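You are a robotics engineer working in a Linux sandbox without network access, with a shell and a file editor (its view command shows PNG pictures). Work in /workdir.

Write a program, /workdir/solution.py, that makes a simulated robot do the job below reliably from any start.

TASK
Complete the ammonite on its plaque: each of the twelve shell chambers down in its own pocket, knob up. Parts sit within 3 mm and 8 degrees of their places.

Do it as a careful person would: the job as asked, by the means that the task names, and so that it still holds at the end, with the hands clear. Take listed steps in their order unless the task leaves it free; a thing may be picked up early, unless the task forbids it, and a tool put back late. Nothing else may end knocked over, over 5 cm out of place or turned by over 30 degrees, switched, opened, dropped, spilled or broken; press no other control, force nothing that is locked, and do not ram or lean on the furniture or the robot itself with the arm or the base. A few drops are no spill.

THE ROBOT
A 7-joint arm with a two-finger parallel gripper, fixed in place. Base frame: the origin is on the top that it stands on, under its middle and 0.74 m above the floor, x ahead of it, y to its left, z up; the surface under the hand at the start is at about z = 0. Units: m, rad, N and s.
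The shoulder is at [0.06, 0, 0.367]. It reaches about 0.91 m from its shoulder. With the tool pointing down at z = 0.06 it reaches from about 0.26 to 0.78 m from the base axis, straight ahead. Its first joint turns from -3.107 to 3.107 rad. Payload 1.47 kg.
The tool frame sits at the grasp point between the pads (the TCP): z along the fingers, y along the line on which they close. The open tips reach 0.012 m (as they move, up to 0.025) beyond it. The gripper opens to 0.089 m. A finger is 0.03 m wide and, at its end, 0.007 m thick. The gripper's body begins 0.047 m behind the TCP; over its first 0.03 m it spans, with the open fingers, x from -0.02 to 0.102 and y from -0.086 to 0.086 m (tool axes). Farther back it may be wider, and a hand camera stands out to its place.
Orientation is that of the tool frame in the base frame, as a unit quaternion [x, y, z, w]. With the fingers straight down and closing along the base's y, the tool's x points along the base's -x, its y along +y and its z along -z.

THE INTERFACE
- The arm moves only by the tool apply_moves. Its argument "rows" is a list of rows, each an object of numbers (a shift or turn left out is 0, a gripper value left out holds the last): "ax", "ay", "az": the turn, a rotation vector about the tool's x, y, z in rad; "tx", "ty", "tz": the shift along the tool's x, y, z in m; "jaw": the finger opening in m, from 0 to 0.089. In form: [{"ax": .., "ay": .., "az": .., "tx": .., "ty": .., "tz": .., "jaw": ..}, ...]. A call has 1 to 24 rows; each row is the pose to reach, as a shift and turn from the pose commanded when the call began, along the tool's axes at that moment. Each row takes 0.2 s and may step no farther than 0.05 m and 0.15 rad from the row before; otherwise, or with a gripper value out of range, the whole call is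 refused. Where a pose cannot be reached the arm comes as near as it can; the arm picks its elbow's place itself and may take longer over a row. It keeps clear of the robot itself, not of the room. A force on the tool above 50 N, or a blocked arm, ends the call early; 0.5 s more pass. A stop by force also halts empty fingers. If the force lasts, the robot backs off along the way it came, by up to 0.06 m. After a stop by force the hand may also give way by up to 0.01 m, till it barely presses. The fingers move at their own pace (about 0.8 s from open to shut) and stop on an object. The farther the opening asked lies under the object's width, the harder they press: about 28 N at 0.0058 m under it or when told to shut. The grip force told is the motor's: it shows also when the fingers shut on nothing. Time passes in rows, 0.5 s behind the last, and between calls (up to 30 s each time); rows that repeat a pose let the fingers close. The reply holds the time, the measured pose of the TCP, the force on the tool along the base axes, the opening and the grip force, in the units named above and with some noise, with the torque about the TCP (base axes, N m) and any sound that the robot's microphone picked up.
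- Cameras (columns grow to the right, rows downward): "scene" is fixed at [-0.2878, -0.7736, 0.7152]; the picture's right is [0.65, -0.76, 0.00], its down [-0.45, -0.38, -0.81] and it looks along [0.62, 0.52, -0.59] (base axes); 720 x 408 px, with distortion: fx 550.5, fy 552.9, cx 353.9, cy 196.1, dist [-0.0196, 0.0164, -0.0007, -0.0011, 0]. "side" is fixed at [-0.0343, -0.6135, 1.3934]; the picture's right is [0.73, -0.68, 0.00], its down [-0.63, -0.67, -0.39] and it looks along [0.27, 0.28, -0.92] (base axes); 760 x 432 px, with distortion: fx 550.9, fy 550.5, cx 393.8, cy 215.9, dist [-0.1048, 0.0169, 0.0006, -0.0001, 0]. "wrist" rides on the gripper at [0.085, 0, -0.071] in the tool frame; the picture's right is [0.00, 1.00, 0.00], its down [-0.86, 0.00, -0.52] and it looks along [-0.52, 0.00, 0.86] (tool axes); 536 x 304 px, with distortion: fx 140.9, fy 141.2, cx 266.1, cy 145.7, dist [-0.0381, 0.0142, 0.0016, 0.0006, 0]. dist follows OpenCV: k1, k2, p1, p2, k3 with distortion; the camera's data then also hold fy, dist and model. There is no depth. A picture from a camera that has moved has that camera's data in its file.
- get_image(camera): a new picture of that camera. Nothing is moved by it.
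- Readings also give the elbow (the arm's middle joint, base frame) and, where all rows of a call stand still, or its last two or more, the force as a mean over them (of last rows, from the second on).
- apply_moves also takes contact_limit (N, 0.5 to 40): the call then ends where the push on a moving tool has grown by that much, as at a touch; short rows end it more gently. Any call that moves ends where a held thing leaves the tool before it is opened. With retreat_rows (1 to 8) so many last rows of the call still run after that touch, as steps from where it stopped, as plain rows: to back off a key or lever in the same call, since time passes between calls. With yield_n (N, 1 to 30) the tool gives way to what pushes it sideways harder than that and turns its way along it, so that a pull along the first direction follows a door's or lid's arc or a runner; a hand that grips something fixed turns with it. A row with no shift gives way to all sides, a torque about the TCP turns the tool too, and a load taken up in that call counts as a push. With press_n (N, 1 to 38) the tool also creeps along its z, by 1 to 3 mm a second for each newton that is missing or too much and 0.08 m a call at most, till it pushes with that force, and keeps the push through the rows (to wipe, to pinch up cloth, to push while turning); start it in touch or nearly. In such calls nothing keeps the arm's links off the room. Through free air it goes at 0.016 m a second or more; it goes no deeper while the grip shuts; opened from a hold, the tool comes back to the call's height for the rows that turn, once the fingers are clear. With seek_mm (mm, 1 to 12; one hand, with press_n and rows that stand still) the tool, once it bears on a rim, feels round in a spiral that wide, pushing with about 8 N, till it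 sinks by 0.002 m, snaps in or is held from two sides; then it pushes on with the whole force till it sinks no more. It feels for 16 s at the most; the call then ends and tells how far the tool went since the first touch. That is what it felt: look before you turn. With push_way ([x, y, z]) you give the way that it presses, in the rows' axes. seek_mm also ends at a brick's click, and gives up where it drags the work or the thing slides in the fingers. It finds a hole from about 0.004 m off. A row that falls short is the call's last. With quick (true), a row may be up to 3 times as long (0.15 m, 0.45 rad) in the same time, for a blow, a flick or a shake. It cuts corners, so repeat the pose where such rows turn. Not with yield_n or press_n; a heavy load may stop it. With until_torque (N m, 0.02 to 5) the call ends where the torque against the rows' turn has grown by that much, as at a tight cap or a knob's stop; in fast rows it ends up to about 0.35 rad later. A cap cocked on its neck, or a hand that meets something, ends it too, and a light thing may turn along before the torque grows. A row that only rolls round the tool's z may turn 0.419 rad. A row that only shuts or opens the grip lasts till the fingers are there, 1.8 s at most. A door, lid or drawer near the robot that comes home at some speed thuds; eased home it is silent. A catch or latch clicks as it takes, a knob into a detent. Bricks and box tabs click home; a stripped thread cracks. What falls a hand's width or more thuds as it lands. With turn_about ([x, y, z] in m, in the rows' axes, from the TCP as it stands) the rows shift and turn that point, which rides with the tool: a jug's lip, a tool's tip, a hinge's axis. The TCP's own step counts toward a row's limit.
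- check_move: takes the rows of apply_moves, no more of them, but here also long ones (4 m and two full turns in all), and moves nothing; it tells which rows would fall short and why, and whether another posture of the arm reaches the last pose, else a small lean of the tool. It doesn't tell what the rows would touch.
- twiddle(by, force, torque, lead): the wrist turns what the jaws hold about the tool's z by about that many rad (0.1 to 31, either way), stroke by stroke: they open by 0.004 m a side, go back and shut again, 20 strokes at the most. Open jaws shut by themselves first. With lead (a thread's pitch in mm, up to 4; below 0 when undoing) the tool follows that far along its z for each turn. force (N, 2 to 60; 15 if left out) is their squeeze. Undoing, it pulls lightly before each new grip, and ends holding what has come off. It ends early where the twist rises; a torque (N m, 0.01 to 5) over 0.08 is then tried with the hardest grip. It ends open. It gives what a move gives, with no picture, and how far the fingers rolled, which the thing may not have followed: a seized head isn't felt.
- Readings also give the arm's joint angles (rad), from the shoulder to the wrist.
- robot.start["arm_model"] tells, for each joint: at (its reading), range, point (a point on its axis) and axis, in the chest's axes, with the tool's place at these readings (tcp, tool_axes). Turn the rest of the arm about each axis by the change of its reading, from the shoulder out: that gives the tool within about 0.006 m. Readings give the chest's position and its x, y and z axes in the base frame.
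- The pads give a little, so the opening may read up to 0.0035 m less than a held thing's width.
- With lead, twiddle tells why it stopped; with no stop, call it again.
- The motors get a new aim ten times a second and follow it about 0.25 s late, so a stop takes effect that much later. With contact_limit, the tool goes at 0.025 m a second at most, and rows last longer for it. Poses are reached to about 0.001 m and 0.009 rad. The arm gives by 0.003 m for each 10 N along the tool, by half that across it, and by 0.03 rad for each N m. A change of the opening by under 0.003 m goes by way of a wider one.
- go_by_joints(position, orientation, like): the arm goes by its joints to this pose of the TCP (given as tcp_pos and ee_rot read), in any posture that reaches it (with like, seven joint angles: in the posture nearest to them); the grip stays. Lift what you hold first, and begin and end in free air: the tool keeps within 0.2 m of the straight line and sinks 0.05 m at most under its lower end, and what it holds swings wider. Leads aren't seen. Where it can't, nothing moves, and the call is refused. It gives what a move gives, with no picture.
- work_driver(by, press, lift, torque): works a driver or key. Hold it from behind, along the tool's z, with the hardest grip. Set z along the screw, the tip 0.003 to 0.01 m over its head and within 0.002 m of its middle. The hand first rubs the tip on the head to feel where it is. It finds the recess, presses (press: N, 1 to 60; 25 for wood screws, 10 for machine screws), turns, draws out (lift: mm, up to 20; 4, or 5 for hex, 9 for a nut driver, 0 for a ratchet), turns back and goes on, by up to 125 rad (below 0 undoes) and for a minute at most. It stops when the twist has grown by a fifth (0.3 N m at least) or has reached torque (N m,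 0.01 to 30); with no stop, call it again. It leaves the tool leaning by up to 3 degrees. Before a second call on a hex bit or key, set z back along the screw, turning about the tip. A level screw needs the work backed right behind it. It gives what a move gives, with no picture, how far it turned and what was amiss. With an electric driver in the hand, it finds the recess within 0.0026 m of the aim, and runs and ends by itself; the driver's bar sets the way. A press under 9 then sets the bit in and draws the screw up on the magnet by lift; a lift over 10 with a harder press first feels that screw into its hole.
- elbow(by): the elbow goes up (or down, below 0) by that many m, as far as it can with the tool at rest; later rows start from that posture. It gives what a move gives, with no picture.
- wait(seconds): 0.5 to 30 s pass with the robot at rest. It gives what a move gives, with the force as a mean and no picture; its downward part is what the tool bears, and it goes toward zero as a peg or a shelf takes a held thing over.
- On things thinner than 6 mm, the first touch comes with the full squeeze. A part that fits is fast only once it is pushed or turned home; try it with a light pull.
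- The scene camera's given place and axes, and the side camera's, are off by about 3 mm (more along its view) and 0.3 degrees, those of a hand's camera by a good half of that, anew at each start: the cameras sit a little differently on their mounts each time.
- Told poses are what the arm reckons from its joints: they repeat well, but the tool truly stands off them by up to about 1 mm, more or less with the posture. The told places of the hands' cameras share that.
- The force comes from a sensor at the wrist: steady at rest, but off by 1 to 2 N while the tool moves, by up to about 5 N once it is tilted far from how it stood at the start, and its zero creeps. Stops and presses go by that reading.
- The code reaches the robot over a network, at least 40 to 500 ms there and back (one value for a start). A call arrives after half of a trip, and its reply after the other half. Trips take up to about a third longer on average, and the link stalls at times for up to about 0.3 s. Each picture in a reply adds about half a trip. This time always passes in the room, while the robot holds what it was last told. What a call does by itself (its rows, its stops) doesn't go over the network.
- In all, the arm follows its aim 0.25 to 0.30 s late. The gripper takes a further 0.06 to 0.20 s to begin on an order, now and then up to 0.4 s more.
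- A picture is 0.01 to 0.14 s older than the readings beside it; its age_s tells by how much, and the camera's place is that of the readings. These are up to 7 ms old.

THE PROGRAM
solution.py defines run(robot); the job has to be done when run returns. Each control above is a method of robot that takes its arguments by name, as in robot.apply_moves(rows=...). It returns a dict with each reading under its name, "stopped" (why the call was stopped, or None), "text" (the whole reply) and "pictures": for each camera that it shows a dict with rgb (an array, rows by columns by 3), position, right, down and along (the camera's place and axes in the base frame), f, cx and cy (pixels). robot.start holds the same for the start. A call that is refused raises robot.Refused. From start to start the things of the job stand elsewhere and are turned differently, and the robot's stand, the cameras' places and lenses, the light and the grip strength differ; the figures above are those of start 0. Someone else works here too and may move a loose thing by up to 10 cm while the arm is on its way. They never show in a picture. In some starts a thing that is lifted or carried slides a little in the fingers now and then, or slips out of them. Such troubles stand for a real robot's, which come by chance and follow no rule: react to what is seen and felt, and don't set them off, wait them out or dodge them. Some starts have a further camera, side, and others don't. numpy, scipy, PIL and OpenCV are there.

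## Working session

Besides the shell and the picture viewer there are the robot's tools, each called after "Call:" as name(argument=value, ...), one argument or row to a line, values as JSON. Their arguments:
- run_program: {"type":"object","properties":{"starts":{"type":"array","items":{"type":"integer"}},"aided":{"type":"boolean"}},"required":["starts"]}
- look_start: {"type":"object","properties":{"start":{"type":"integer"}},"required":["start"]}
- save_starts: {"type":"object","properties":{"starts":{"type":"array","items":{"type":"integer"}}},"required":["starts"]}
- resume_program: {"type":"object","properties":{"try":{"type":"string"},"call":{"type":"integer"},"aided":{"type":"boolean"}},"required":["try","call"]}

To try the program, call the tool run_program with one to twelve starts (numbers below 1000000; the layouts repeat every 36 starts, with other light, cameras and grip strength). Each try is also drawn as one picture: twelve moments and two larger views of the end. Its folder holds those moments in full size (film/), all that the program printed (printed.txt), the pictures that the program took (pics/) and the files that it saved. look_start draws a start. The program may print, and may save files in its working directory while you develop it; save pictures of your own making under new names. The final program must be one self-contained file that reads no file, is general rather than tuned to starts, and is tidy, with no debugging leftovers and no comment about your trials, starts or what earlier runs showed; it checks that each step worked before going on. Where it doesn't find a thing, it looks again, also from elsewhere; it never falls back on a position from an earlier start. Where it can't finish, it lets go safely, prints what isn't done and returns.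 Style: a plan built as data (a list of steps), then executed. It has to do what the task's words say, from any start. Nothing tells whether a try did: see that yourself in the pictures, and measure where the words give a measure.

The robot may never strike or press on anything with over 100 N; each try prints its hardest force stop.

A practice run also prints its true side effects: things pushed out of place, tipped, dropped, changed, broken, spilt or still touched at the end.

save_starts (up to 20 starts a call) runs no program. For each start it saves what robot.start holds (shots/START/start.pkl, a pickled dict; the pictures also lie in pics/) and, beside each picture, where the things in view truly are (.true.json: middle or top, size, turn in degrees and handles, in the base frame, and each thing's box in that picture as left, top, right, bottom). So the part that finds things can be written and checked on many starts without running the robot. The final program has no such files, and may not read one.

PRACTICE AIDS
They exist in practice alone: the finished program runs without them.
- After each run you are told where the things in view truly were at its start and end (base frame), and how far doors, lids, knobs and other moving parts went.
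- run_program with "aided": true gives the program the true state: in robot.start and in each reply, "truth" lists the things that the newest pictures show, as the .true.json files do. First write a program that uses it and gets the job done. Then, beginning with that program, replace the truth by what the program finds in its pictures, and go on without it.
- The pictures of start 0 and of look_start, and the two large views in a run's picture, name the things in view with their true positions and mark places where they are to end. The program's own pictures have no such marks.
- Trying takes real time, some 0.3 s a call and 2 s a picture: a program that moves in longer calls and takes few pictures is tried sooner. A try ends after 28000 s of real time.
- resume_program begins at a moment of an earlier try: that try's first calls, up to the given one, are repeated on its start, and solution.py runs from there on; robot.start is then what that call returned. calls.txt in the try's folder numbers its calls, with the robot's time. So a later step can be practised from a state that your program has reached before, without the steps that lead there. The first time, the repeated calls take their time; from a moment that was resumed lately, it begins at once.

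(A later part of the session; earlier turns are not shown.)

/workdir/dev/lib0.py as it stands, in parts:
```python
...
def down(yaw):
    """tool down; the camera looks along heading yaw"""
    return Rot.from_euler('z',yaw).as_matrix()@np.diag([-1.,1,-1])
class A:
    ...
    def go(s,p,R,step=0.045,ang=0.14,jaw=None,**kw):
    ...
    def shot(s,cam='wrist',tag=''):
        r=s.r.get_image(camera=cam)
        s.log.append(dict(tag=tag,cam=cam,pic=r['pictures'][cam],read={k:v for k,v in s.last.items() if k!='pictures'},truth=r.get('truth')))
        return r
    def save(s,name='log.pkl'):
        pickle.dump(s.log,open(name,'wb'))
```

```bash
cd /workdir; ls -R runs/003_start0 | head -70; cut -c1-1500 runs/003_start0/printed.txt | head -12; cat runs/003_start0/calls.txt | cut -c1-200
```

```text
runs/003_start0:
calls.txt
film
film.png
log.pkl
pics
printed.txt
solution.py

runs/003_start0/film:
00_0s.png
01_0s.png
02_6s.png
03_6s.png
04_6s.png
05_11s.png
06_11s.png
07_16s.png
08_16s.png
09_16s.png
10_17s.png
11_17s.png

runs/003_start0/pics:
000_scene.json
000_scene.png
000_side.json
000_side.png
000_wrist.json
000_wrist.png
002_wrist.json
002_wrist.png
006_wrist.json
006_wrist.png
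009_wrist.json
009_wrist.png
011_wrist.json
011_wrist.png
015_wrist.json
015_wrist.png
017_wrist.json
017_wrist.png
019_wrist.json
019_wrist.png
021_scene.json
021_scene.png
022_side.json
022_side.png
['Refused', 'start']
{'stopped': None, 'text': "clock: 1.5\ntcp_pos: [0.3598, -0.2001, 0.1603]\nee_rot: [0.0, 1.0, 0.001, 0.0]\nwrist_force: [-0.6, -0.1, 0.2]\ntorque: [0.01, -0.09, 0.0]\ngripper_width: 0.0887\ngrip_force: 0.0\njoint angles: [-0.583, -0.033, -0.005, 2.637, 0.002, 0.539, 2.552]\nelbow: [0.0949, -0.0241, 0.662]\njoints allow a turn about the tool's z of: [0.524, -5.585]\nchest position: [-0.0001, -0.0001, 0.3669]\nchest axes: [[1.0, 0.0, 0.0], [0.0, 1.0, 0.0], [0.0, 0.0, 1.0]]", 'clock': 1.5, 'tcp_pos': [0.3598, -0.2001, 0.1603], 'ee_rot': [0.0, 1.0, 0.001, 0.0], 'wrist_force': [-0.6, -0.1, 0.2], 'torque': [0.01, -0.09, 0.0], 'gripper_width': 0.0887, 'grip_force': 0.0, 'joint angles': [-0.583, -0.033, -0.005, 2.637, 0.002, 0.539, 2.552], 'elbow': [0.0949, -0.0241, 0.662], "joints allow a turn about the tool's z of": [0.524, -5.585], 'chest position': [-0.0001, -0.0001, 0.3669], 'chest axes': [[1.0, 0.0, 0.0], [0.0, 1.0, 0.0], [0.0, 0.0, 1.0]], 'truth': [{'name': 'shell chamber', 'centre': [0.483, -0.494, 0.015], 'size': [0.031, 0.027, 0.029], 'yaw': -161.0, 'tilt': 0, 'foot_top_z': [0.0, 0.029]}, {'name': 'shell chamber', 'centre': [0.35, 0.073, 0.024], 'size': [0.03, 0.026, 0.029], 'yaw': 78.0, 'tilt': 0, 'foot_top_z': [0.009, 0.038]}, {'name': 'shell chamber', 'centre': [0.273, -0.033, 0.024], 'size': [0.032, 0.033, 0.029], 'yaw': 129.0, 'tilt': 0, 'foot_top_z': [0.009, 0.038]}, {'name': 'shell chamber', 'centre': [0.167, -0.37, 0.024], 'size': [0.033, 0.04, 0.029], 'yaw': 23.0, 
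{'stopped': None, 'text': 'taken', 'taken': '', 'truth': [{'name': 'shell chamber', 'centre': [0.483, -0.494, 0.015], 'size': [0.031, 0.027, 0.029], 'yaw': -161.0, 'tilt': 0, 'foot_top_z': [0.0, 0.029]}, {'name': 'shell chamber', 'centre': [0.35, 0.073, 0.024], 'size': [0.03, 0.026, 0.029], 'yaw': 78.0, 'tilt': 0, 'foot_top_z': [0.009, 0.038]}, {'name': 'shell chamber', 'centre': [0.273, -0.033, 0.024], 'size': [0.032, 0.033, 0.029], 'yaw': 129.0, 'tilt': 0, 'foot_top_z': [0.009, 0.038]}, {'name': 'shell chamber', 'centre': [0.167, -0.37, 0.024], 'size': [0.033, 0.04, 0.029], 'yaw': 23.0, 'tilt': 0, 'foot_top_z': [0.009, 0.038]}, {'name': 'shell chamber', 'centre': [0.45, 0.173, 0.024], 'size': [0.035, 0.036, 0.029], 'yaw': -122.0, 'tilt': 0, 'foot_top_z': [0.009, 0.038]}, {'name': 'shell chamber', 'centre': [0.488, -0.174, 0.015], 'size': [0.046, 0.042, 0.029], 'yaw': -34.0, 'tilt': 0, 'foot_top_z': [0.0, 0.029]}, {'name': 'shell chamber', 'centre': [0.327, 0.166, 0.024], 'size': [0.05, 0.039, 0.029], 'yaw': 47.0, 'tilt': 0, 'foot_top_z': [0.009, 0.038]}, {'name': 'shell chamber', 'centre': [0.067, -0.288, 0.015], 'size': [0.046, 0.048, 0.029], 'yaw': 59.0, 'tilt': 0, 'foot_top_z': [0.0, 0.029]}, {'name': 'shell chamber', 'centre': [0.186, -0.004, 0.024], 'size': [0.053, 0.061, 0.029], 'yaw': -175.0, 'tilt': 0, 'foot_top_z': [0.009, 0.038]}, {'name': 'shell chamber', 'centre': [0.404, -0.437, 0.024], 'size': [0.05, 0.06, 0.029], 'yaw': -38.0, 'tilt': 0, 'foot_top_z': [0.009,
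{'stopped': None, 'text': "would fall short: row 1, 2 (row 1: the arm would meet the robot's body; short by 0.101 m and 0.0 rad; no clear posture reaches the last pose from here)", 'would fall short': "row 1, 2 (row 1: the arm would meet the robot's body; short by 0.101 m and 0.0 rad; no clear posture reaches the last pose from here)", 'truth': [{'name': 'shell chamber', 'centre': [0.483, -0.494, 0.015], 'size': [0.031, 0.027, 0.029], 'yaw': -161.0, 'tilt': 0, 'foot_top_z': [0.0, 0.029]}, {'name': 'shell chamber', 'centre': [0.35, 0.073, 0.024], 'size': [0.03, 0.026, 0.029], 'yaw': 78.0, 'tilt': 0, 'foot_top_z': [0.009, 0.038]}, {'name': 'shell chamber', 'centre': [0.273, -0.033, 0.024], 'size': [0.032, 0.033, 0.029], 'yaw': 129.0, 'tilt': 0, 'foot_top_z': [0.009, 0.038]}, {'name': 'shell chamber', 'centre': [0.167, -0.37, 0.024], 'size': [0.033, 0.04, 0.029], 'yaw': 23.0, 'tilt': 0, 'foot_top_z': [0.009, 0.038]}, {'name': 'shell chamber', 'centre': [0.45, 0.173, 0.024], 'size': [0.035, 0.036, 0.029], 'yaw': -122.0, 'tilt': 0, 'foot_top_z': [0.009, 0.038]}, {'name': 'shell chamber', 'centre': [0.488, -0.174, 0.015], 'size': [0.046, 0.042, 0.029], 'yaw': -34.0, 'tilt': 0, 'foot_top_z': [0.0, 0.029]}, {'name': 'shell chamber', 'centre': [0.327, 0.166, 0.024], 'size': [0.05, 0.039, 0.029], 'yaw': 47.0, 'tilt': 0, 'foot_top_z': [0.009, 0.038]}, {'name': 'shell chamber', 'centre': [0.067, -0.288, 0.015], 'size': [0.046, 0.048, 0.029], 'yaw': 59.0, 'tilt': 0, 'foot_top_z': [0.0, 0.
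{'stopped': None, 'text': 'every row is in reach', 'every row is in reach': '', 'truth': [{'name': 'shell chamber', 'centre': [0.483, -0.494, 0.015], 'size': [0.031, 0.027, 0.029], 'yaw': -161.0, 'tilt': 0, 'foot_top_z': [0.0, 0.029]}, {'name': 'shell chamber', 'centre': [0.35, 0.073, 0.024], 'size': [0.03, 0.026, 0.029], 'yaw': 78.0, 'tilt': 0, 'foot_top_z': [0.009, 0.038]}, {'name': 'shell chamber', 'centre': [0.273, -0.033, 0.024], 'size': [0.032, 0.033, 0.029], 'yaw': 129.0, 'tilt': 0, 'foot_top_z': [0.009, 0.038]}, {'name': 'shell chamber', 'centre': [0.167, -0.37, 0.024], 'size': [0.033, 0.04, 0.029], 'yaw': 23.0, 'tilt': 0, 'foot_top_z': [0.009, 0.038]}, {'name': 'shell chamber', 'centre': [0.45, 0.173, 0.024], 'size': [0.035, 0.036, 0.029], 'yaw': -122.0, 'tilt': 0, 'foot_top_z': [0.009, 0.038]}, {'name': 'shell chamber', 'centre': [0.488, -0.174, 0.015], 'size': [0.046, 0.042, 0.029], 'yaw': -34.0, 'tilt': 0, 'foot_top_z': [0.0, 0.029]}, {'name': 'shell chamber', 'centre': [0.327, 0.166, 0.024], 'size': [0.05, 0.039, 0.029], 'yaw': 47.0, 'tilt': 0, 'foot_top_z': [0.009, 0.038]}, {'name': 'shell chamber', 'centre': [0.067, -0.288, 0.015], 'size': [0.046, 0.048, 0.029], 'yaw': 59.0, 'tilt': 0, 'foot_top_z': [0.0, 0.029]}, {'name': 'shell chamber', 'centre': [0.186, -0.004, 0.024], 'size': [0.053, 0.061, 0.029], 'yaw': -175.0, 'tilt': 0, 'foot_top_z': [0.009, 0.038]}, {'name': 'shell chamber', 'centre': [0.404, -0.437, 0.024], 'size': [0.05, 0.06, 0.029], 'yaw': -38.0, 
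clock: 3.5
tcp_pos: [0.3392, -0.1997, 0.0803]
ee_rot: [0.0, 1.0, 0.001, -0.001]
wrist_force: [-0.2, 0.2, -0.2]
torque: [-0.04, -0.03, 0.01]
gripper_width: 0.0887
grip_force: 0.1
1 1.5 s apply_moves
2 1.7 s get_image
3 2.1 s check_move
4 2.3 s check_move
5 3.5 s apply_moves
6 3.7 s get_image
7 5.5 s apply_moves
8 5.8 s get_image
9 7.1 s wait
10 7.3 s get_image
11 9.2 s apply_moves
12 11.1 s apply_moves
13 11.3 s get_image
14 12.8 s apply_moves
15 13.0 s get_image
16 14.3 s apply_moves
17 14.5 s get_image
18 16.0 s apply_moves
19 16.2 s get_image
20 16.6 s get_image
```

View /workdir/runs/003_start0/film.png

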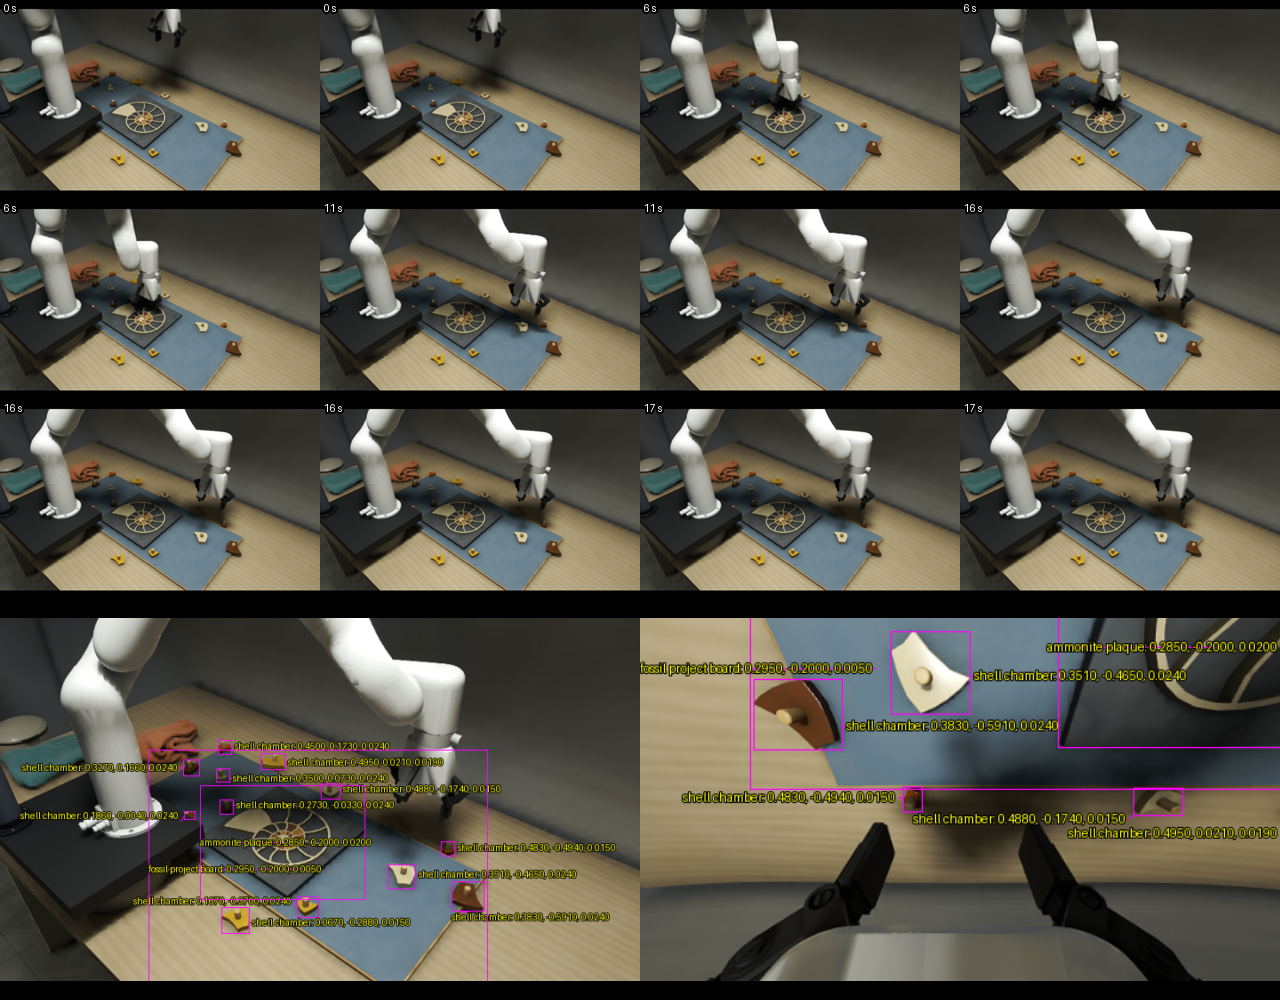

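```bash
cd /workdir; python3 -c "
import cv2,numpy as np
d='runs/003_start0/pics/'
for n,fs in enumerate([['002','006'],['009','011'],['015','017']]):
    ims=[cv2.resize(cv2.imread(d+f+'_wrist.png'),None,fx=2.5,fy=2.5,interpolation=cv2.INTER_CUBIC) for f in fs]
    cv2.imwrite(f'view/w{n}.png',np.vstack(ims))
"
```

```text
(no output)
```

View /workdir/view/w0.png

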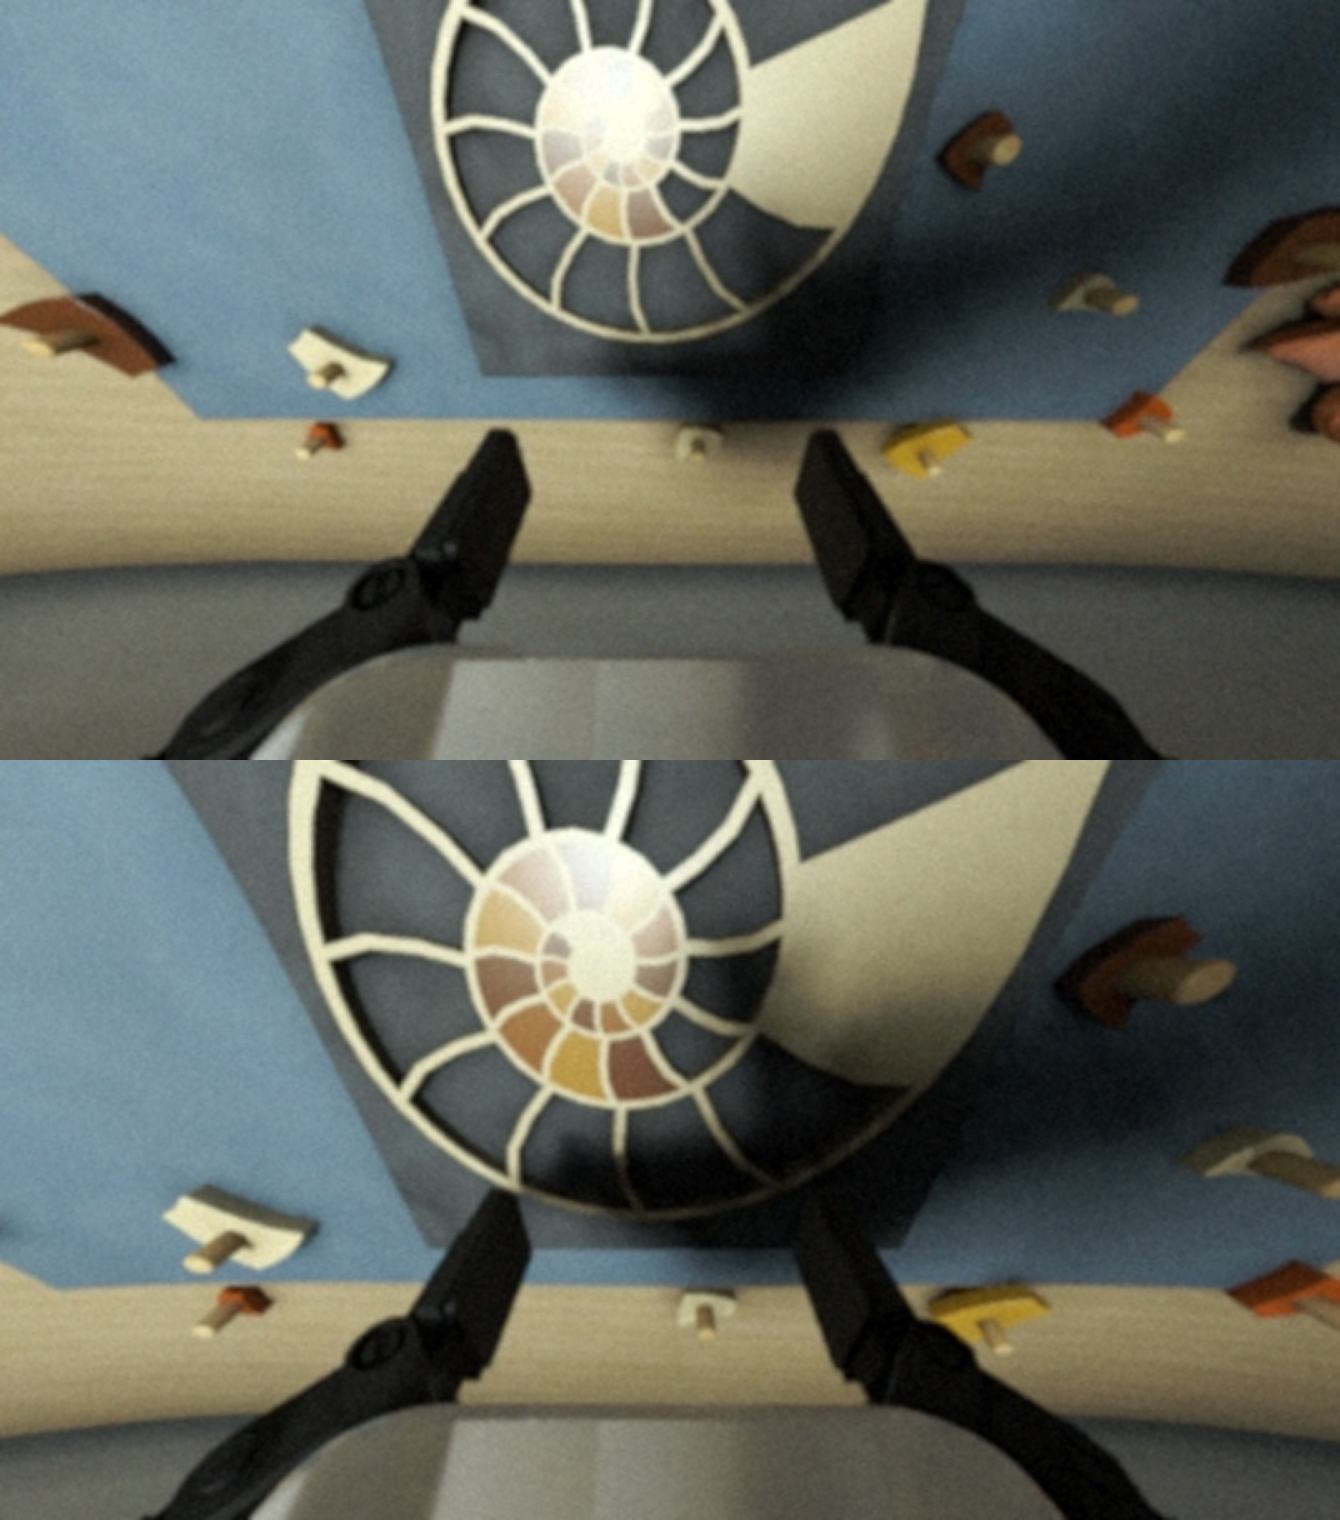

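View /workdir/view/w2.png

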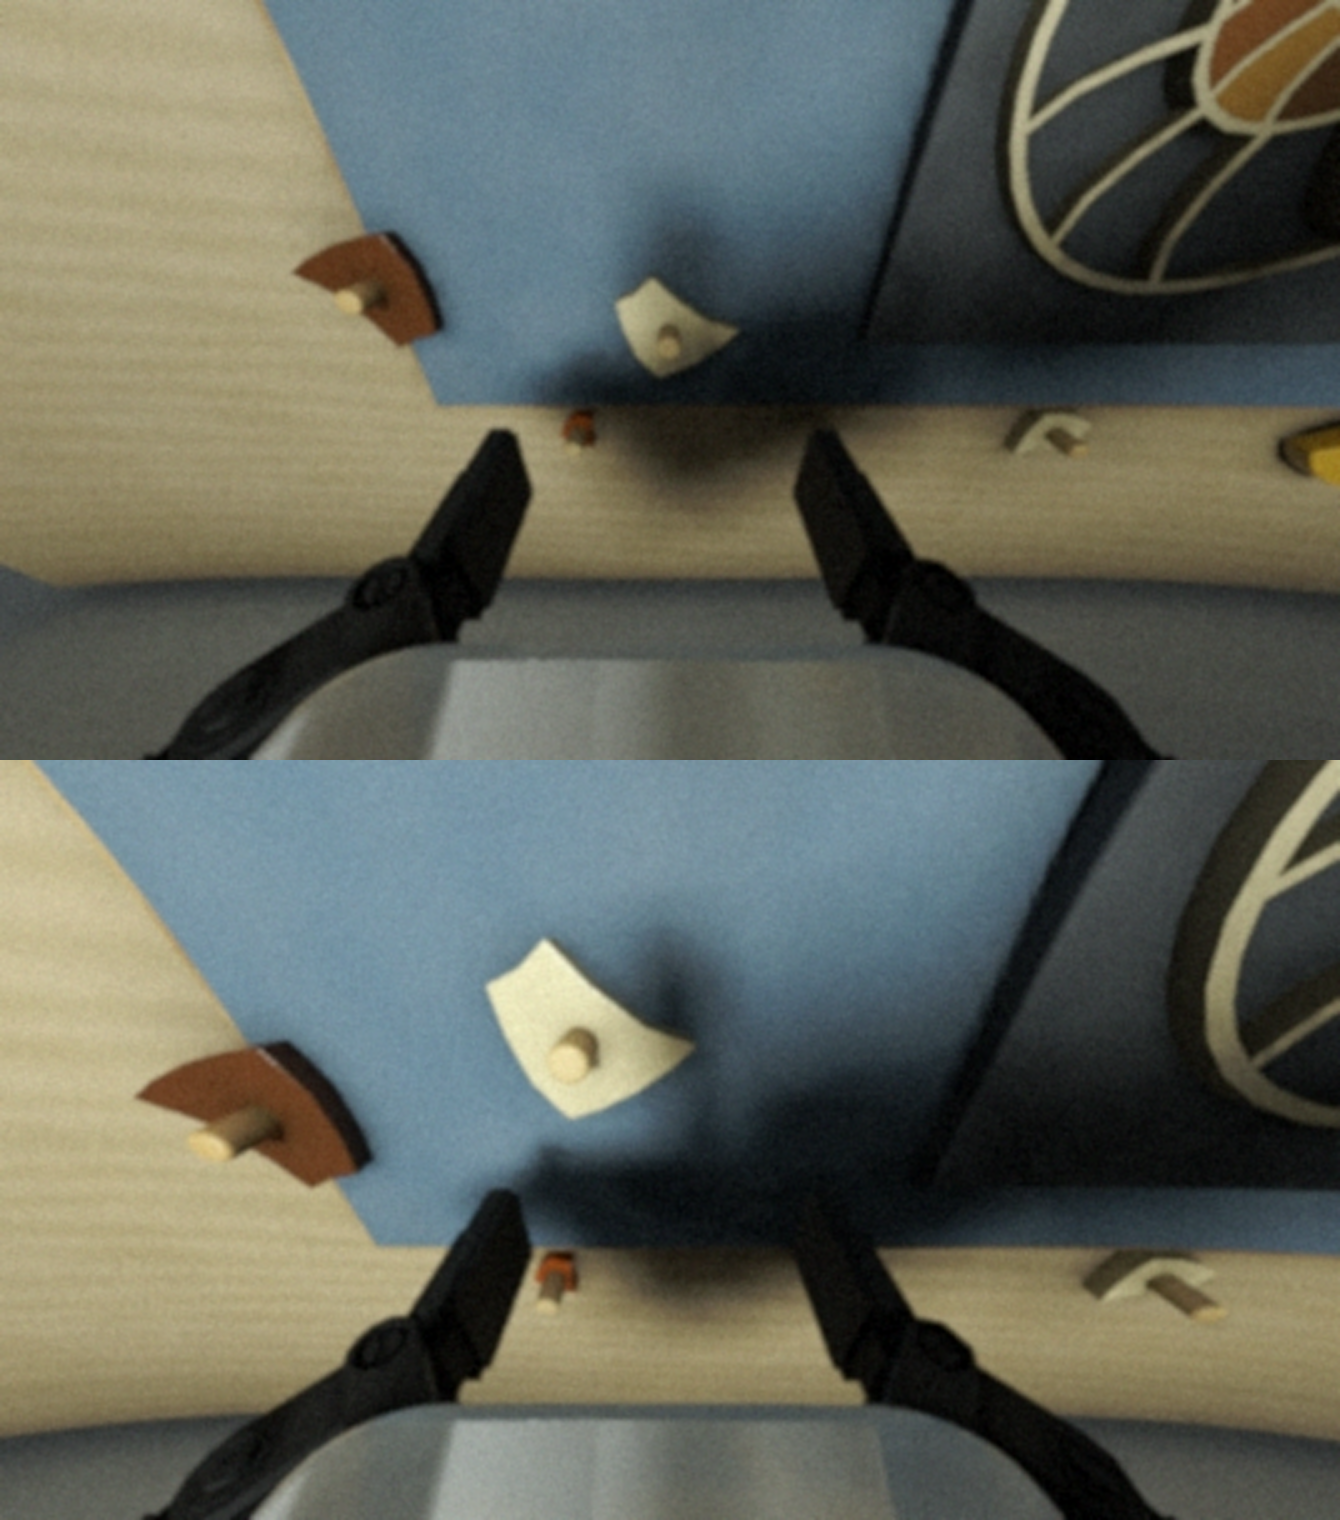

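```bash
cd /workdir; cat dev/lib0.py > solution.py; cat >> solution.py <<'E'
def short(r): return {k:r.get(k) for k in ('clock','tcp_pos','joint angles',"joints allow a turn about the tool's z of",'gripper_width','stopped')}
def run(robot):
    a=A(robot)
    # hand shape, near the scene camera
    a.go([0.25,-0.42,0.31],down(0))
    a.go([0.02,-0.50,0.40],down(-0.87)); print(short(a.last)); a.shot('scene','hand0')
    a.go([0.02,-0.50,0.40],down(-0.87),jaw=0.012);a.go([0.02,-0.50,0.40],down(-0.87),jaw=0.012); a.shot('scene','hand0c'); a.shot('wrist','closed'); print(short(a.last))
    a.go([0.02,-0.50,0.40],down(0.7)); print(short(a.last)); a.shot('scene','hand1')
    a.go([0.02,-0.50,0.40],down(2.27),jaw=0.03); print(short(a.last)); a.shot('scene','hand2')
    a.go([0.02,-0.50,0.40],down(3.84),jaw=0.089); print(short(a.last)); a.shot('scene','hand3')
    a.go([0.25,-0.35,0.25],down(2.5)); print(short(a.last))
    c=np.array([0.285,-0.215])
    for yaw in [2.5,3.3,4.1,4.9,4.1,3.3,2.5,1.7,0.9,0.1]:
        h=np.array([np.cos(yaw),np.sin(yaw)])
        a.go([*(c+0.05*h),0.10],down(yaw)); robot.wait(seconds=0.5); print(yaw,short(a.last)); a.shot('wrist','plaque')
    for dx,dy,yaw in [(0,0,0.1),(0.05,0,0.1),(0.05,0.06,0.1),(0.05,-0.05,0.1),(0.10,0.0,0.1),(0.10,0.07,0.1),(0.10,-0.05,0.1),(0.14,0.06,0.1),(0.14,0.0,0.1)]:
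        a.go([c[0]+dx+0.01,c[1]+dy,0.055],down(yaw)); robot.wait(seconds=0.5); print(yaw,short(a.last)); a.shot('wrist','plaque_close')
    a.go([0.36,-0.1,0.15],down(0))
    # reach map
    for (x,y) in [(0.186,-0.004),(0.182,0.105),(0.22,-0.13),(0.13,-0.23),(0.061,-0.227)]:
        rad=np.arctan2(y,x-0.06)
        for psi in [0.2,np.pi/2,np.pi-0.1]:
            for lean in [0,15,30,45]:
                R=Rot.from_rotvec(np.radians(lean)*np.array([-np.sin(rad),np.cos(rad),0])).as_matrix()@down(rad+psi)
                d,rv,n=a.rows([x,y,0.048],R)
                d0=d+a.R.T@R@np.array([0,0,-0.06])
                rows=[dict(zip(['tx','ty','tz','ax','ay','az'],map(float,[*q,*rv]))) for q in (d0,d)]
                print((x,y),round(psi,2),lean,robot.check_move(rows=rows)['text'])
    a.save()
E
```

```text
(no output)
```

Call:
run_program(
  starts=[0],
  aided=true,
)

```text
start 0: the program ran to its end; ended at 101 s after 132 calls; force stops 0; side effects: none; picture: runs/004_start0/film.png
truly, at the start (base frame, m): shell chamber middle [0.483, -0.494, 0.015], turned -161.0 degrees; shell chamber middle [0.35, 0.073, 0.024], turned 78.0 degrees; shell chamber middle [0.273, -0.033, 0.024], turned 129.0 degrees; shell chamber middle [0.167, -0.37, 0.024], turned 23.0 degrees; shell chamber middle [0.45, 0.173, 0.024], turned -122.0 degrees; shell chamber middle [0.488, -0.174, 0.015], turned -34.0 degrees; shell chamber middle [0.327, 0.166, 0.024], turned 47.0 degrees; shell chamber middle [0.067, -0.288, 0.015], turned 59.0 degrees; shell chamber middle [0.186, -0.004, 0.024], turned -175.0 degrees; shell chamber middle [0.404, -0.437, 0.024], turned -38.0 degrees; shell chamber middle [0.383, -0.591, 0.024], turned 93.0 degrees; shell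 chamber middle [0.495, 0.021, 0.019], turned -172.0 degrees; ammonite plaque middle [0.285, -0.2, 0.02], turned -90.0 degrees; fossil project board middle [0.295, -0.2, 0.005], turned -90.0 degrees
truly, at the end (base frame, m): shell chamber middle [0.483, -0.494, 0.015], turned -161.0 degrees; shell chamber middle [0.35, 0.073, 0.024], turned 78.0 degrees; shell chamber middle [0.273, -0.033, 0.024], turned 129.0 degrees; shell chamber middle [0.167, -0.37, 0.024], turned 23.0 degrees; shell chamber middle [0.45, 0.173, 0.024], turned -122.0 degrees; shell chamber middle [0.488, -0.174, 0.015], turned -34.0 degrees; shell chamber middle [0.327, 0.166, 0.024], turned 47.0 degrees; shell chamber middle [0.067, -0.288, 0.015], turned 59.0 degrees; shell chamber middle [0.186, -0.004, 0.024], turned -175.0 degrees; shell chamber middle [0.404, -0.437, 0.024], turned -38.0 degrees; shell chamber middle [0.383, -0.591, 0.024], turned 93.0 degrees; shell chamber middle [0.495, 0.021, 0.019], turned -172.0 degrees; ammonite plaque middle [0.285, -0.2, 0.02], turned -90.0 degrees; fossil project board middle [0.295, -0.2, 0.005], turned -90.0 degrees; orange t-shirt middle [0.36, 0.323, 0.022], its own corners (two of the hem, then the upper outer ends) [[0.336, 0.374, 0.003], [0.366, 0.319, 0.002], [0.298, 0.291, 0.001], [0.475, 0.367, 0.002]], the middle of its top edge [0.395, 0.278, 0.002], 22% lying open
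ere; it does with the tool turned by [-0.489, 0.07, 0.192] rad about the base axes)
(0.182, 0.105) 1.57 45 every row is in reach
(0.182, 0.105) 3.04 0 would fall short: row 1, 2 (row 1: the arm would meet the robot's body; short by 0.205 m and 1.885 rad; no clear posture reaches the last pose from here; it does with the tool turned by [0.209, 0.157, 0.0] rad about the base axes)
(0.182, 0.105) 3.04 15 would fall short: row 1, 2 (row 1: the arm would meet the robot's body; short by 0.215 m and 1.972 rad; another posture of the arm reaches the last pose)
(0.182, 0.105) 3.04 30 would fall short: row 1, 2 (row 1: the arm would meet the robot's body; short by 0.226 m and 2.077 rad; another posture of the arm reaches the last pose)
(0.182, 0.105) 3.04 45 would fall short: row 1, 2 (row 1: the arm would meet the robot's body; short by 0.235 m and 2.164 rad; another posture of the arm reaches the last pose)
(0.22, -0.13) 0.2 0 every row is in reach
(0.22, -0.13) 0.2 15 every row is in reach
(0.22, -0.13) 0.2 30 every row is in reach
(0.22, -0.13) 0.2 45 every row is in reach
(0.22, -0.13) 1.57 0 every row is in reach
(0.22, -0.13) 1.57 15 every row is in reach
(0.22, -0.13) 1.57 30 every row is in reach
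(0.22, -0.13) 1.57 45 every row is in reach
(0.22, -0.13) 3.04 0 every row is in reach
(0.22, -0.13) 3.04 15 every row is in reach
(0.22, -0.13) 3.04 30 every row is in reach
(0.22, -0.13) 3.04 45 every row is in reach
(0.13, -0.23) 0.2 0 every row is in reach
(0.13, -0.23) 0.2 15 every row is in reach
(0.13, -0.23) 0.2 30 every row is in reach
(0.13, -0.23) 0.2 45 every row is in reach
(0.13, -0.23) 1.57 0 every row is in reach
(0.13, -0.23) 1.57 15 every row is in reach
(0.13, -0.23) 1.57 30 every row is in reach
(0.13, -0.23) 1.57 45 every row is in reach
(0.13, -0.23) 3.04 0 every row is in reach
(0.13, -0.23) 3.04 15 every row is in reach
(0.13, -0.23) 3.04 30 every row is in reach
(0.13, -0.23) 3.04 45 every row is in reach
(0.061, -0.227) 0.2 0 every row is in reach
(0.061, -0.227) 0.2 15 every row is in reach
(0.061, -0.227) 0.2 30 every row is in reach
(0.061, -0.227) 0.2 45 every row is in reach
(0.061, -0.227) 1.57 0 every row is in reach
(0.061, -0.227) 1.57 15 every row is in reach
(0.061, -0.227) 1.57 30 every row is in reach
(0.061, -0.227) 1.57 45 every row is in reach
(0.061, -0.227) 3.04 0 every row is in reach
(0.061, -0.227) 3.04 15 every row is in reach
(0.061, -0.227) 3.04 30 every row is in reach
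(0.061, -0.227) 3.04 45 every row is in reach
```

```bash
cd /workdir; head -52 runs/004_start0/printed.txt | cut -c1-260; python3 -c "
import cv2,numpy as np,pickle
L=pickle.load(open('runs/004_start0/log.pkl','rb'))
ims=[l['pic']['rgb'][...,::-1] for l in L if l['cam']=='scene']
ims=[cv2.resize(i[:300,150:600],None,fx=1.6,fy=1.6,interpolation=cv2.INTER_CUBIC) for i in ims]
ims=[(255*(i/255.)**0.6).astype('uint8') for i in ims]
ims.append(ims[0]*0)
cv2.imwrite('view/hand.png',np.vstack([np.hstack(ims[i:i+2]) for i in (0,2,4)]))
"
```

```text
{'clock': 5.2, 'tcp_pos': [0.0203, -0.4995, 0.3996], 'joint angles': [-1.084, 0.087, -0.593, 1.745, 0.054, 1.321, 2.318], "joints allow a turn about the tool's z of": [0.698, -5.411], 'gripper_width': 0.0887, 'stopped': None}
{'clock': 9.2, 'tcp_pos': [0.0196, -0.5003, 0.4], 'joint angles': [-1.086, 0.091, -0.595, 1.742, 0.054, 1.323, 2.318], "joints allow a turn about the tool's z of": [0.698, -5.411], 'gripper_width': 0.0115, 'stopped': None}
{'clock': 13.0, 'tcp_pos': [0.0197, -0.5002, 0.3996], 'joint angles': [-1.129, 0.093, -0.55, 1.737, 0.052, 1.33, 0.75], "joints allow a turn about the tool's z of": [2.269, -3.84], 'gripper_width': 0.0115, 'stopped': None}
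{'clock': 16.6, 'tcp_pos': [0.02, -0.5002, 0.3998], 'joint angles': [-1.168, 0.089, -0.504, 1.738, 0.04, 1.328, -0.806], "joints allow a turn about the tool's z of": [3.84, -2.269], 'gripper_width': 0.0295, 'stopped': None}
{'clock': 20.2, 'tcp_pos': [0.0192, -0.5003, 0.3995], 'joint angles': [-1.208, 0.082, -0.466, 1.747, 0.038, 1.318, -2.377], "joints allow a turn about the tool's z of": [5.411, -0.698], 'gripper_width': 0.0887, 'stopped': None}
{'clock': 23.4, 'tcp_pos': [0.2498, -0.3495, 0.2496], 'joint angles': [-1.044, -0.133, -0.028, 2.426, -0.007, 0.848, -0.428], "joints allow a turn about the tool's z of": [3.491, -2.618], 'gripper_width': 0.0887, 'stopped': None}
2.5 {'clock': 25.2, 'tcp_pos': [0.2444, -0.1852, 0.1003], 'joint angles': [-0.89, -0.072, 0.113, 2.983, 0.037, 0.23, -0.171], "joints allow a turn about the tool's z of": [3.316, -2.967], 'gripper_width': 0.0887, 'stopped': None}
3.3 {'clock': 28.8, 'tcp_pos': [0.2355, -0.2235, 0.1], 'joint angles': [-0.883, -0.009, -0.021, 2.904, 0.009, 0.246, -1.07], "joints allow a turn about the tool's z of": [4.014, -1.92], 'gripper_width': 0.0887, 'stopped': None}
4.1 {'clock': 32.3, 'tcp_pos': [0.256, -0.2561, 0.1001], 'joint angles': [-0.915, 0.086, -0.002, 2.773, 0.009, 0.284, -1.885], "joints allow a turn about the tool's z of": [5.061, -1.222], 'gripper_width': 0.0887, 'stopped': None}
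4.9 {'clock': 35.9, 'tcp_pos': [0.2941, -0.2647, 0.1001], 'joint angles': [-1.04, 0.159, 0.176, 2.667, -0.098, 0.323, -2.532], "joints allow a turn about the tool's z of": [6.283, -1.222], 'gripper_width': 0.0887, 'stopped': None}
4.1 {'clock': 39.5, 'tcp_pos': [0.2558, -0.2564, 0.1003], 'joint angles': [-0.979, 0.086, 0.058, 2.775, -0.012, 0.283, -1.868], "joints allow a turn about the tool's z of": [5.061, -1.222], 'gripper_width': 0.0887, 'stopped': None}
3.3 {'clock': 43.0, 'tcp_pos': [0.235, -0.2226, 0.1], 'joint angles': [-0.915, -0.01, 0.01, 2.909, 0.005, 0.243, -1.065], "joints allow a turn about the tool's z of": [4.014, -1.92], 'gripper_width': 0.0887, 'stopped': None}
2.5 {'clock': 46.6, 'tcp_pos': [0.2451, -0.1851, 0.0997], 'joint angles': [-0.881, -0.066, 0.105, 2.981, 0.017, 0.227, -0.152], "joints allow a turn about the tool's z of": [3.316, -2.967], 'gripper_width': 0.0887, 'stopped': None}
1.7 {'clock': 50.1, 'tcp_pos': [0.279, -0.1657, 0.0999], 'joint angles': [-0.864, -0.033, 0.225, 2.937, 0.045, 0.237, 0.761], "joints allow a turn about the tool's z of": [2.269, -3.84], 'gripper_width': 0.0887, 'stopped': None}
0.9 {'clock': 53.7, 'tcp_pos': [0.3162, -0.176, 0.1003], 'joint angles': [-0.817, 0.058, 0.204, 2.817, -0.045, 0.267, 1.672], "joints allow a turn about the tool's z of": [1.396, -5.585], 'gripper_width': 0.0887, 'stopped': None}
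0.1 {'clock': 57.2, 'tcp_pos': [0.3347, -0.2105, 0.0998], 'joint angles': [-0.827, 0.141, 0.159, 2.695, -0.08, 0.307, 2.45], "joints allow a turn about the tool's z of": [0.698, -6.283], 'gripper_width': 0.0887, 'stopped': None}
0.1 {'clock': 60.0, 'tcp_pos': [0.2947, -0.2151, 0.0548], 'joint angles': [-0.838, 0.279, 0.058, 2.761, -0.162, 0.105, 2.419], "joints allow a turn about the tool's z of": [1.571, -6.283], 'gripper_width': 0.0887, 'stopped': None}
0.1 {'clock': 62.7, 'tcp_pos': [0.3451, -0.2147, 0.0542], 'joint angles': [-0.731, 0.342, 0.059, 2.63, -0.131, 0.175, 2.496], "joints allow a turn about the tool's z of": [1.571, -6.283], 'gripper_width': 0.0887, 'stopped': None}
0.1 {'clock': 65.4, 'tcp_pos': [0.3451, -0.1547, 0.0556], 'joint angles': [-0.56, 0.284, 0.037, 2.744, -0.12, 0.115, 2.635], "joints allow a turn about the tool's z of": [1.396, -6.283], 'gripper_width': 0.0887, 'stopped': None}
0.1 {'clock': 68.5, 'tcp_pos': [0.3455, -0.2654, 0.0548], 'joint angles': [-0.846, 0.394, 0.075, 2.519, -0.124, 0.234, 2.384], "joints allow a turn about the tool's z of": [1.571, -6.283], 'gripper_width': 0.0887, 'stopped': None}
0.1 {'clock': 71.4, 'tcp_pos': [0.3948, -0.2149, 0.0546], 'joint angles': [-0.688, 0.41, 0.091, 2.489, -0.161, 0.246, 2.592], "joints allow a turn about the tool's z of": [1.396, -6.283], 'gripper_width': 0.0887, 'stopped': None}
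0.1 {'clock': 74.2, 'tcp_pos': [0.3951, -0.1454, 0.0548], 'joint angles': [-0.508, 0.353, 0.07, 2.604, -0.15, 0.187, 2.747], "joints allow a turn about the tool's z of": [1.222, -6.283], 'gripper_width': 0.0887, 'stopped': None}
0.1 {'clock': 77.1, 'tcp_pos': [0.3951, -0.265, 0.0541], 'joint angles': [-0.78, 0.464, 0.093, 2.382, -0.138, 0.302, 2.471], "joints allow a turn about the tool's z of": [1.571, -6.283], 'gripper_width': 0.0887, 'stopped': None}
0.1 {'clock': 80.1, 'tcp_pos': [0.4348, -0.1549, 0.0557], 'joint angles': [-0.508, 0.421, 0.091, 2.463, -0.161, 0.264, 2.772], "joints allow a turn about the tool's z of": [1.222, -6.283], 'gripper_width': 0.0887, 'stopped': None}
0.1 {'clock': 82.9, 'tcp_pos': [0.4346, -0.2146, 0.055], 'joint angles': [-0.625, 0.469, 0.087, 2.367, -0.129, 0.311, 2.616], "joints allow a turn about the tool's z of": [1.396, -6.283], 'gripper_width': 0.0887, 'stopped': None}
(0.186, -0.004) 0.2 0 would fall short: row 1, 2 (row 1: the arm would meet the robot's body; short by 0.088 m and 0.07 rad; no clear posture reaches the last pose from here)
(0.186, -0.004) 0.2 15 would fall short: row 1, 2 (row 1: the arm would meet the robot's body; short by 0.018 m and 0.035 rad; no clear posture reaches the last pose from here; it does with the tool turned by [-0.419, 0.297, 0.105] rad about the base axes)
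(0.186, -0.004) 0.2 30 would fall short: row 2 (row 2: the arm would meet the robot's body; short by 0.008 m and 0.0 rad; no clear posture reaches the last pose from here; it does with the tool turned by [-0.192, 0.157, 0.105] rad about the base axes)
(0.186, -0.004) 0.2 45 every row is in reach
(0.186, -0.004) 1.57 0 would fall short: row 1, 2 (row 1: the arm would meet the robot's body; short by 0.088 m and 0.663 rad; no clear posture reaches the last pose from here)
(0.186, -0.004) 1.57 15 would fall short: row 2 (row 2: the arm would meet the robot's body; short by 0.055 m and 0.0 rad; no clear posture reaches the last pose from here; it does with the tool turned by [0.017, 0.524, 0.0] rad about the base axes)
(0.186, -0.004) 1.57 30 would fall short: row 2 (row 2: the arm would meet the robot's body; short by 0.013 m and 0.0 rad; no clear posture reaches the last pose from here; it does with the tool turned by [0.0, 0.262, 0.0] rad about the base axes)
(0.186, -0.004) 1.57 45 every row is in reach
(0.186, -0.004) 3.04 0 would fall short: row 1, 2 (row 1: the arm would meet the robot's body; short by 0.077 m and 1.134 rad; no clear posture reaches the last pose from here; it does with the tool turned by [-0.157, 0.209, 0.0] rad about the base axes)
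(0.186, -0.004) 3.04 15 every row is in reach
(0.186, -0.004) 3.04 30 every row is in reach
(0.186, -0.004) 3.04 45 every row is in reach
(0.182, 0.105) 0.2 0 would fall short: row 1, 2 (row 1: joint 4, 7 at its end (1 is at the shoulder); short by 0.119 m and 0.384 rad; no clear posture reaches the last pose from here)
(0.182, 0.105) 0.2 15 would fall short: row 2 (row 2: the arm would meet the robot's body; short by 0.043 m and 0.0 rad; no clear posture reaches the last pose from here; it does with the tool turned by [-0.419, 0.332, 0.035] rad about the base axes)
(0.182, 0.105) 0.2 30 would fall short: row 2 (row 2: the arm would meet the robot's body; short by 0.022 m and 0.0 rad; no clear posture reaches the last pose from here; it does with the tool turned by [-0.209, 0.157, 0.017] rad about the base axes)
(0.182, 0.105) 0.2 45 every row is in reach
(0.182, 0.105) 1.57 0 would fall short: row 1, 2 (row 1: the arm would meet the robot's body; short by 0.112 m and 0.925 rad; no clear posture reaches the last pose from here)
(0.182, 0.105) 1.57 15 would fall short: row 2 (row 2: the arm would meet the robot's body; short by 0.035 m and 0.0 rad; no clear posture reaches the last pose from here)
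(0.182, 0.105) 1.57 30 would fall short: row 2 (row 2: the arm would meet the robot's body; short by 0.014 m and 0.0 rad; no clear posture reaches the last pose from here; it does with the tool turned by [-0.489, 0.07, 0.192] rad about the base axes)
(0.182, 0.105) 1.57 45 every row is in reach
(0.182, 0.105) 3.04 0 would fall short: row 1, 2 (row 1: the arm would meet the robot's body; short by 0.205 m and 1.885 rad; no clear posture reaches the last pose from here; it does with the tool turned by [0.209, 0.157, 0.0] rad about the base axes)
(0.182, 0.105) 3.04 15 would fall short: row 1, 2 (row 1: the arm would meet the robot's body; short by 0.215 m and 1.972 rad; another posture of the arm reaches the last pose)
(0.182, 0.105) 3.04 30 would fall short: row 1, 2 (row 1: the arm would meet the robot's body; short by 0.226 m and 2.077 rad; another posture of the arm reaches the last pose)
(0.182, 0.105) 3.04 45 would fall short: row 1, 2 (row 1: the arm would meet the robot's body; short by 0.235 m and 2.164 rad; another posture of the arm reaches the last pose)
(0.22, -0.13) 0.2 0 every row is in reach
(0.22, -0.13) 0.2 15 every row is in reach
(0.22, -0.13) 0.2 30 every row is in reach
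```

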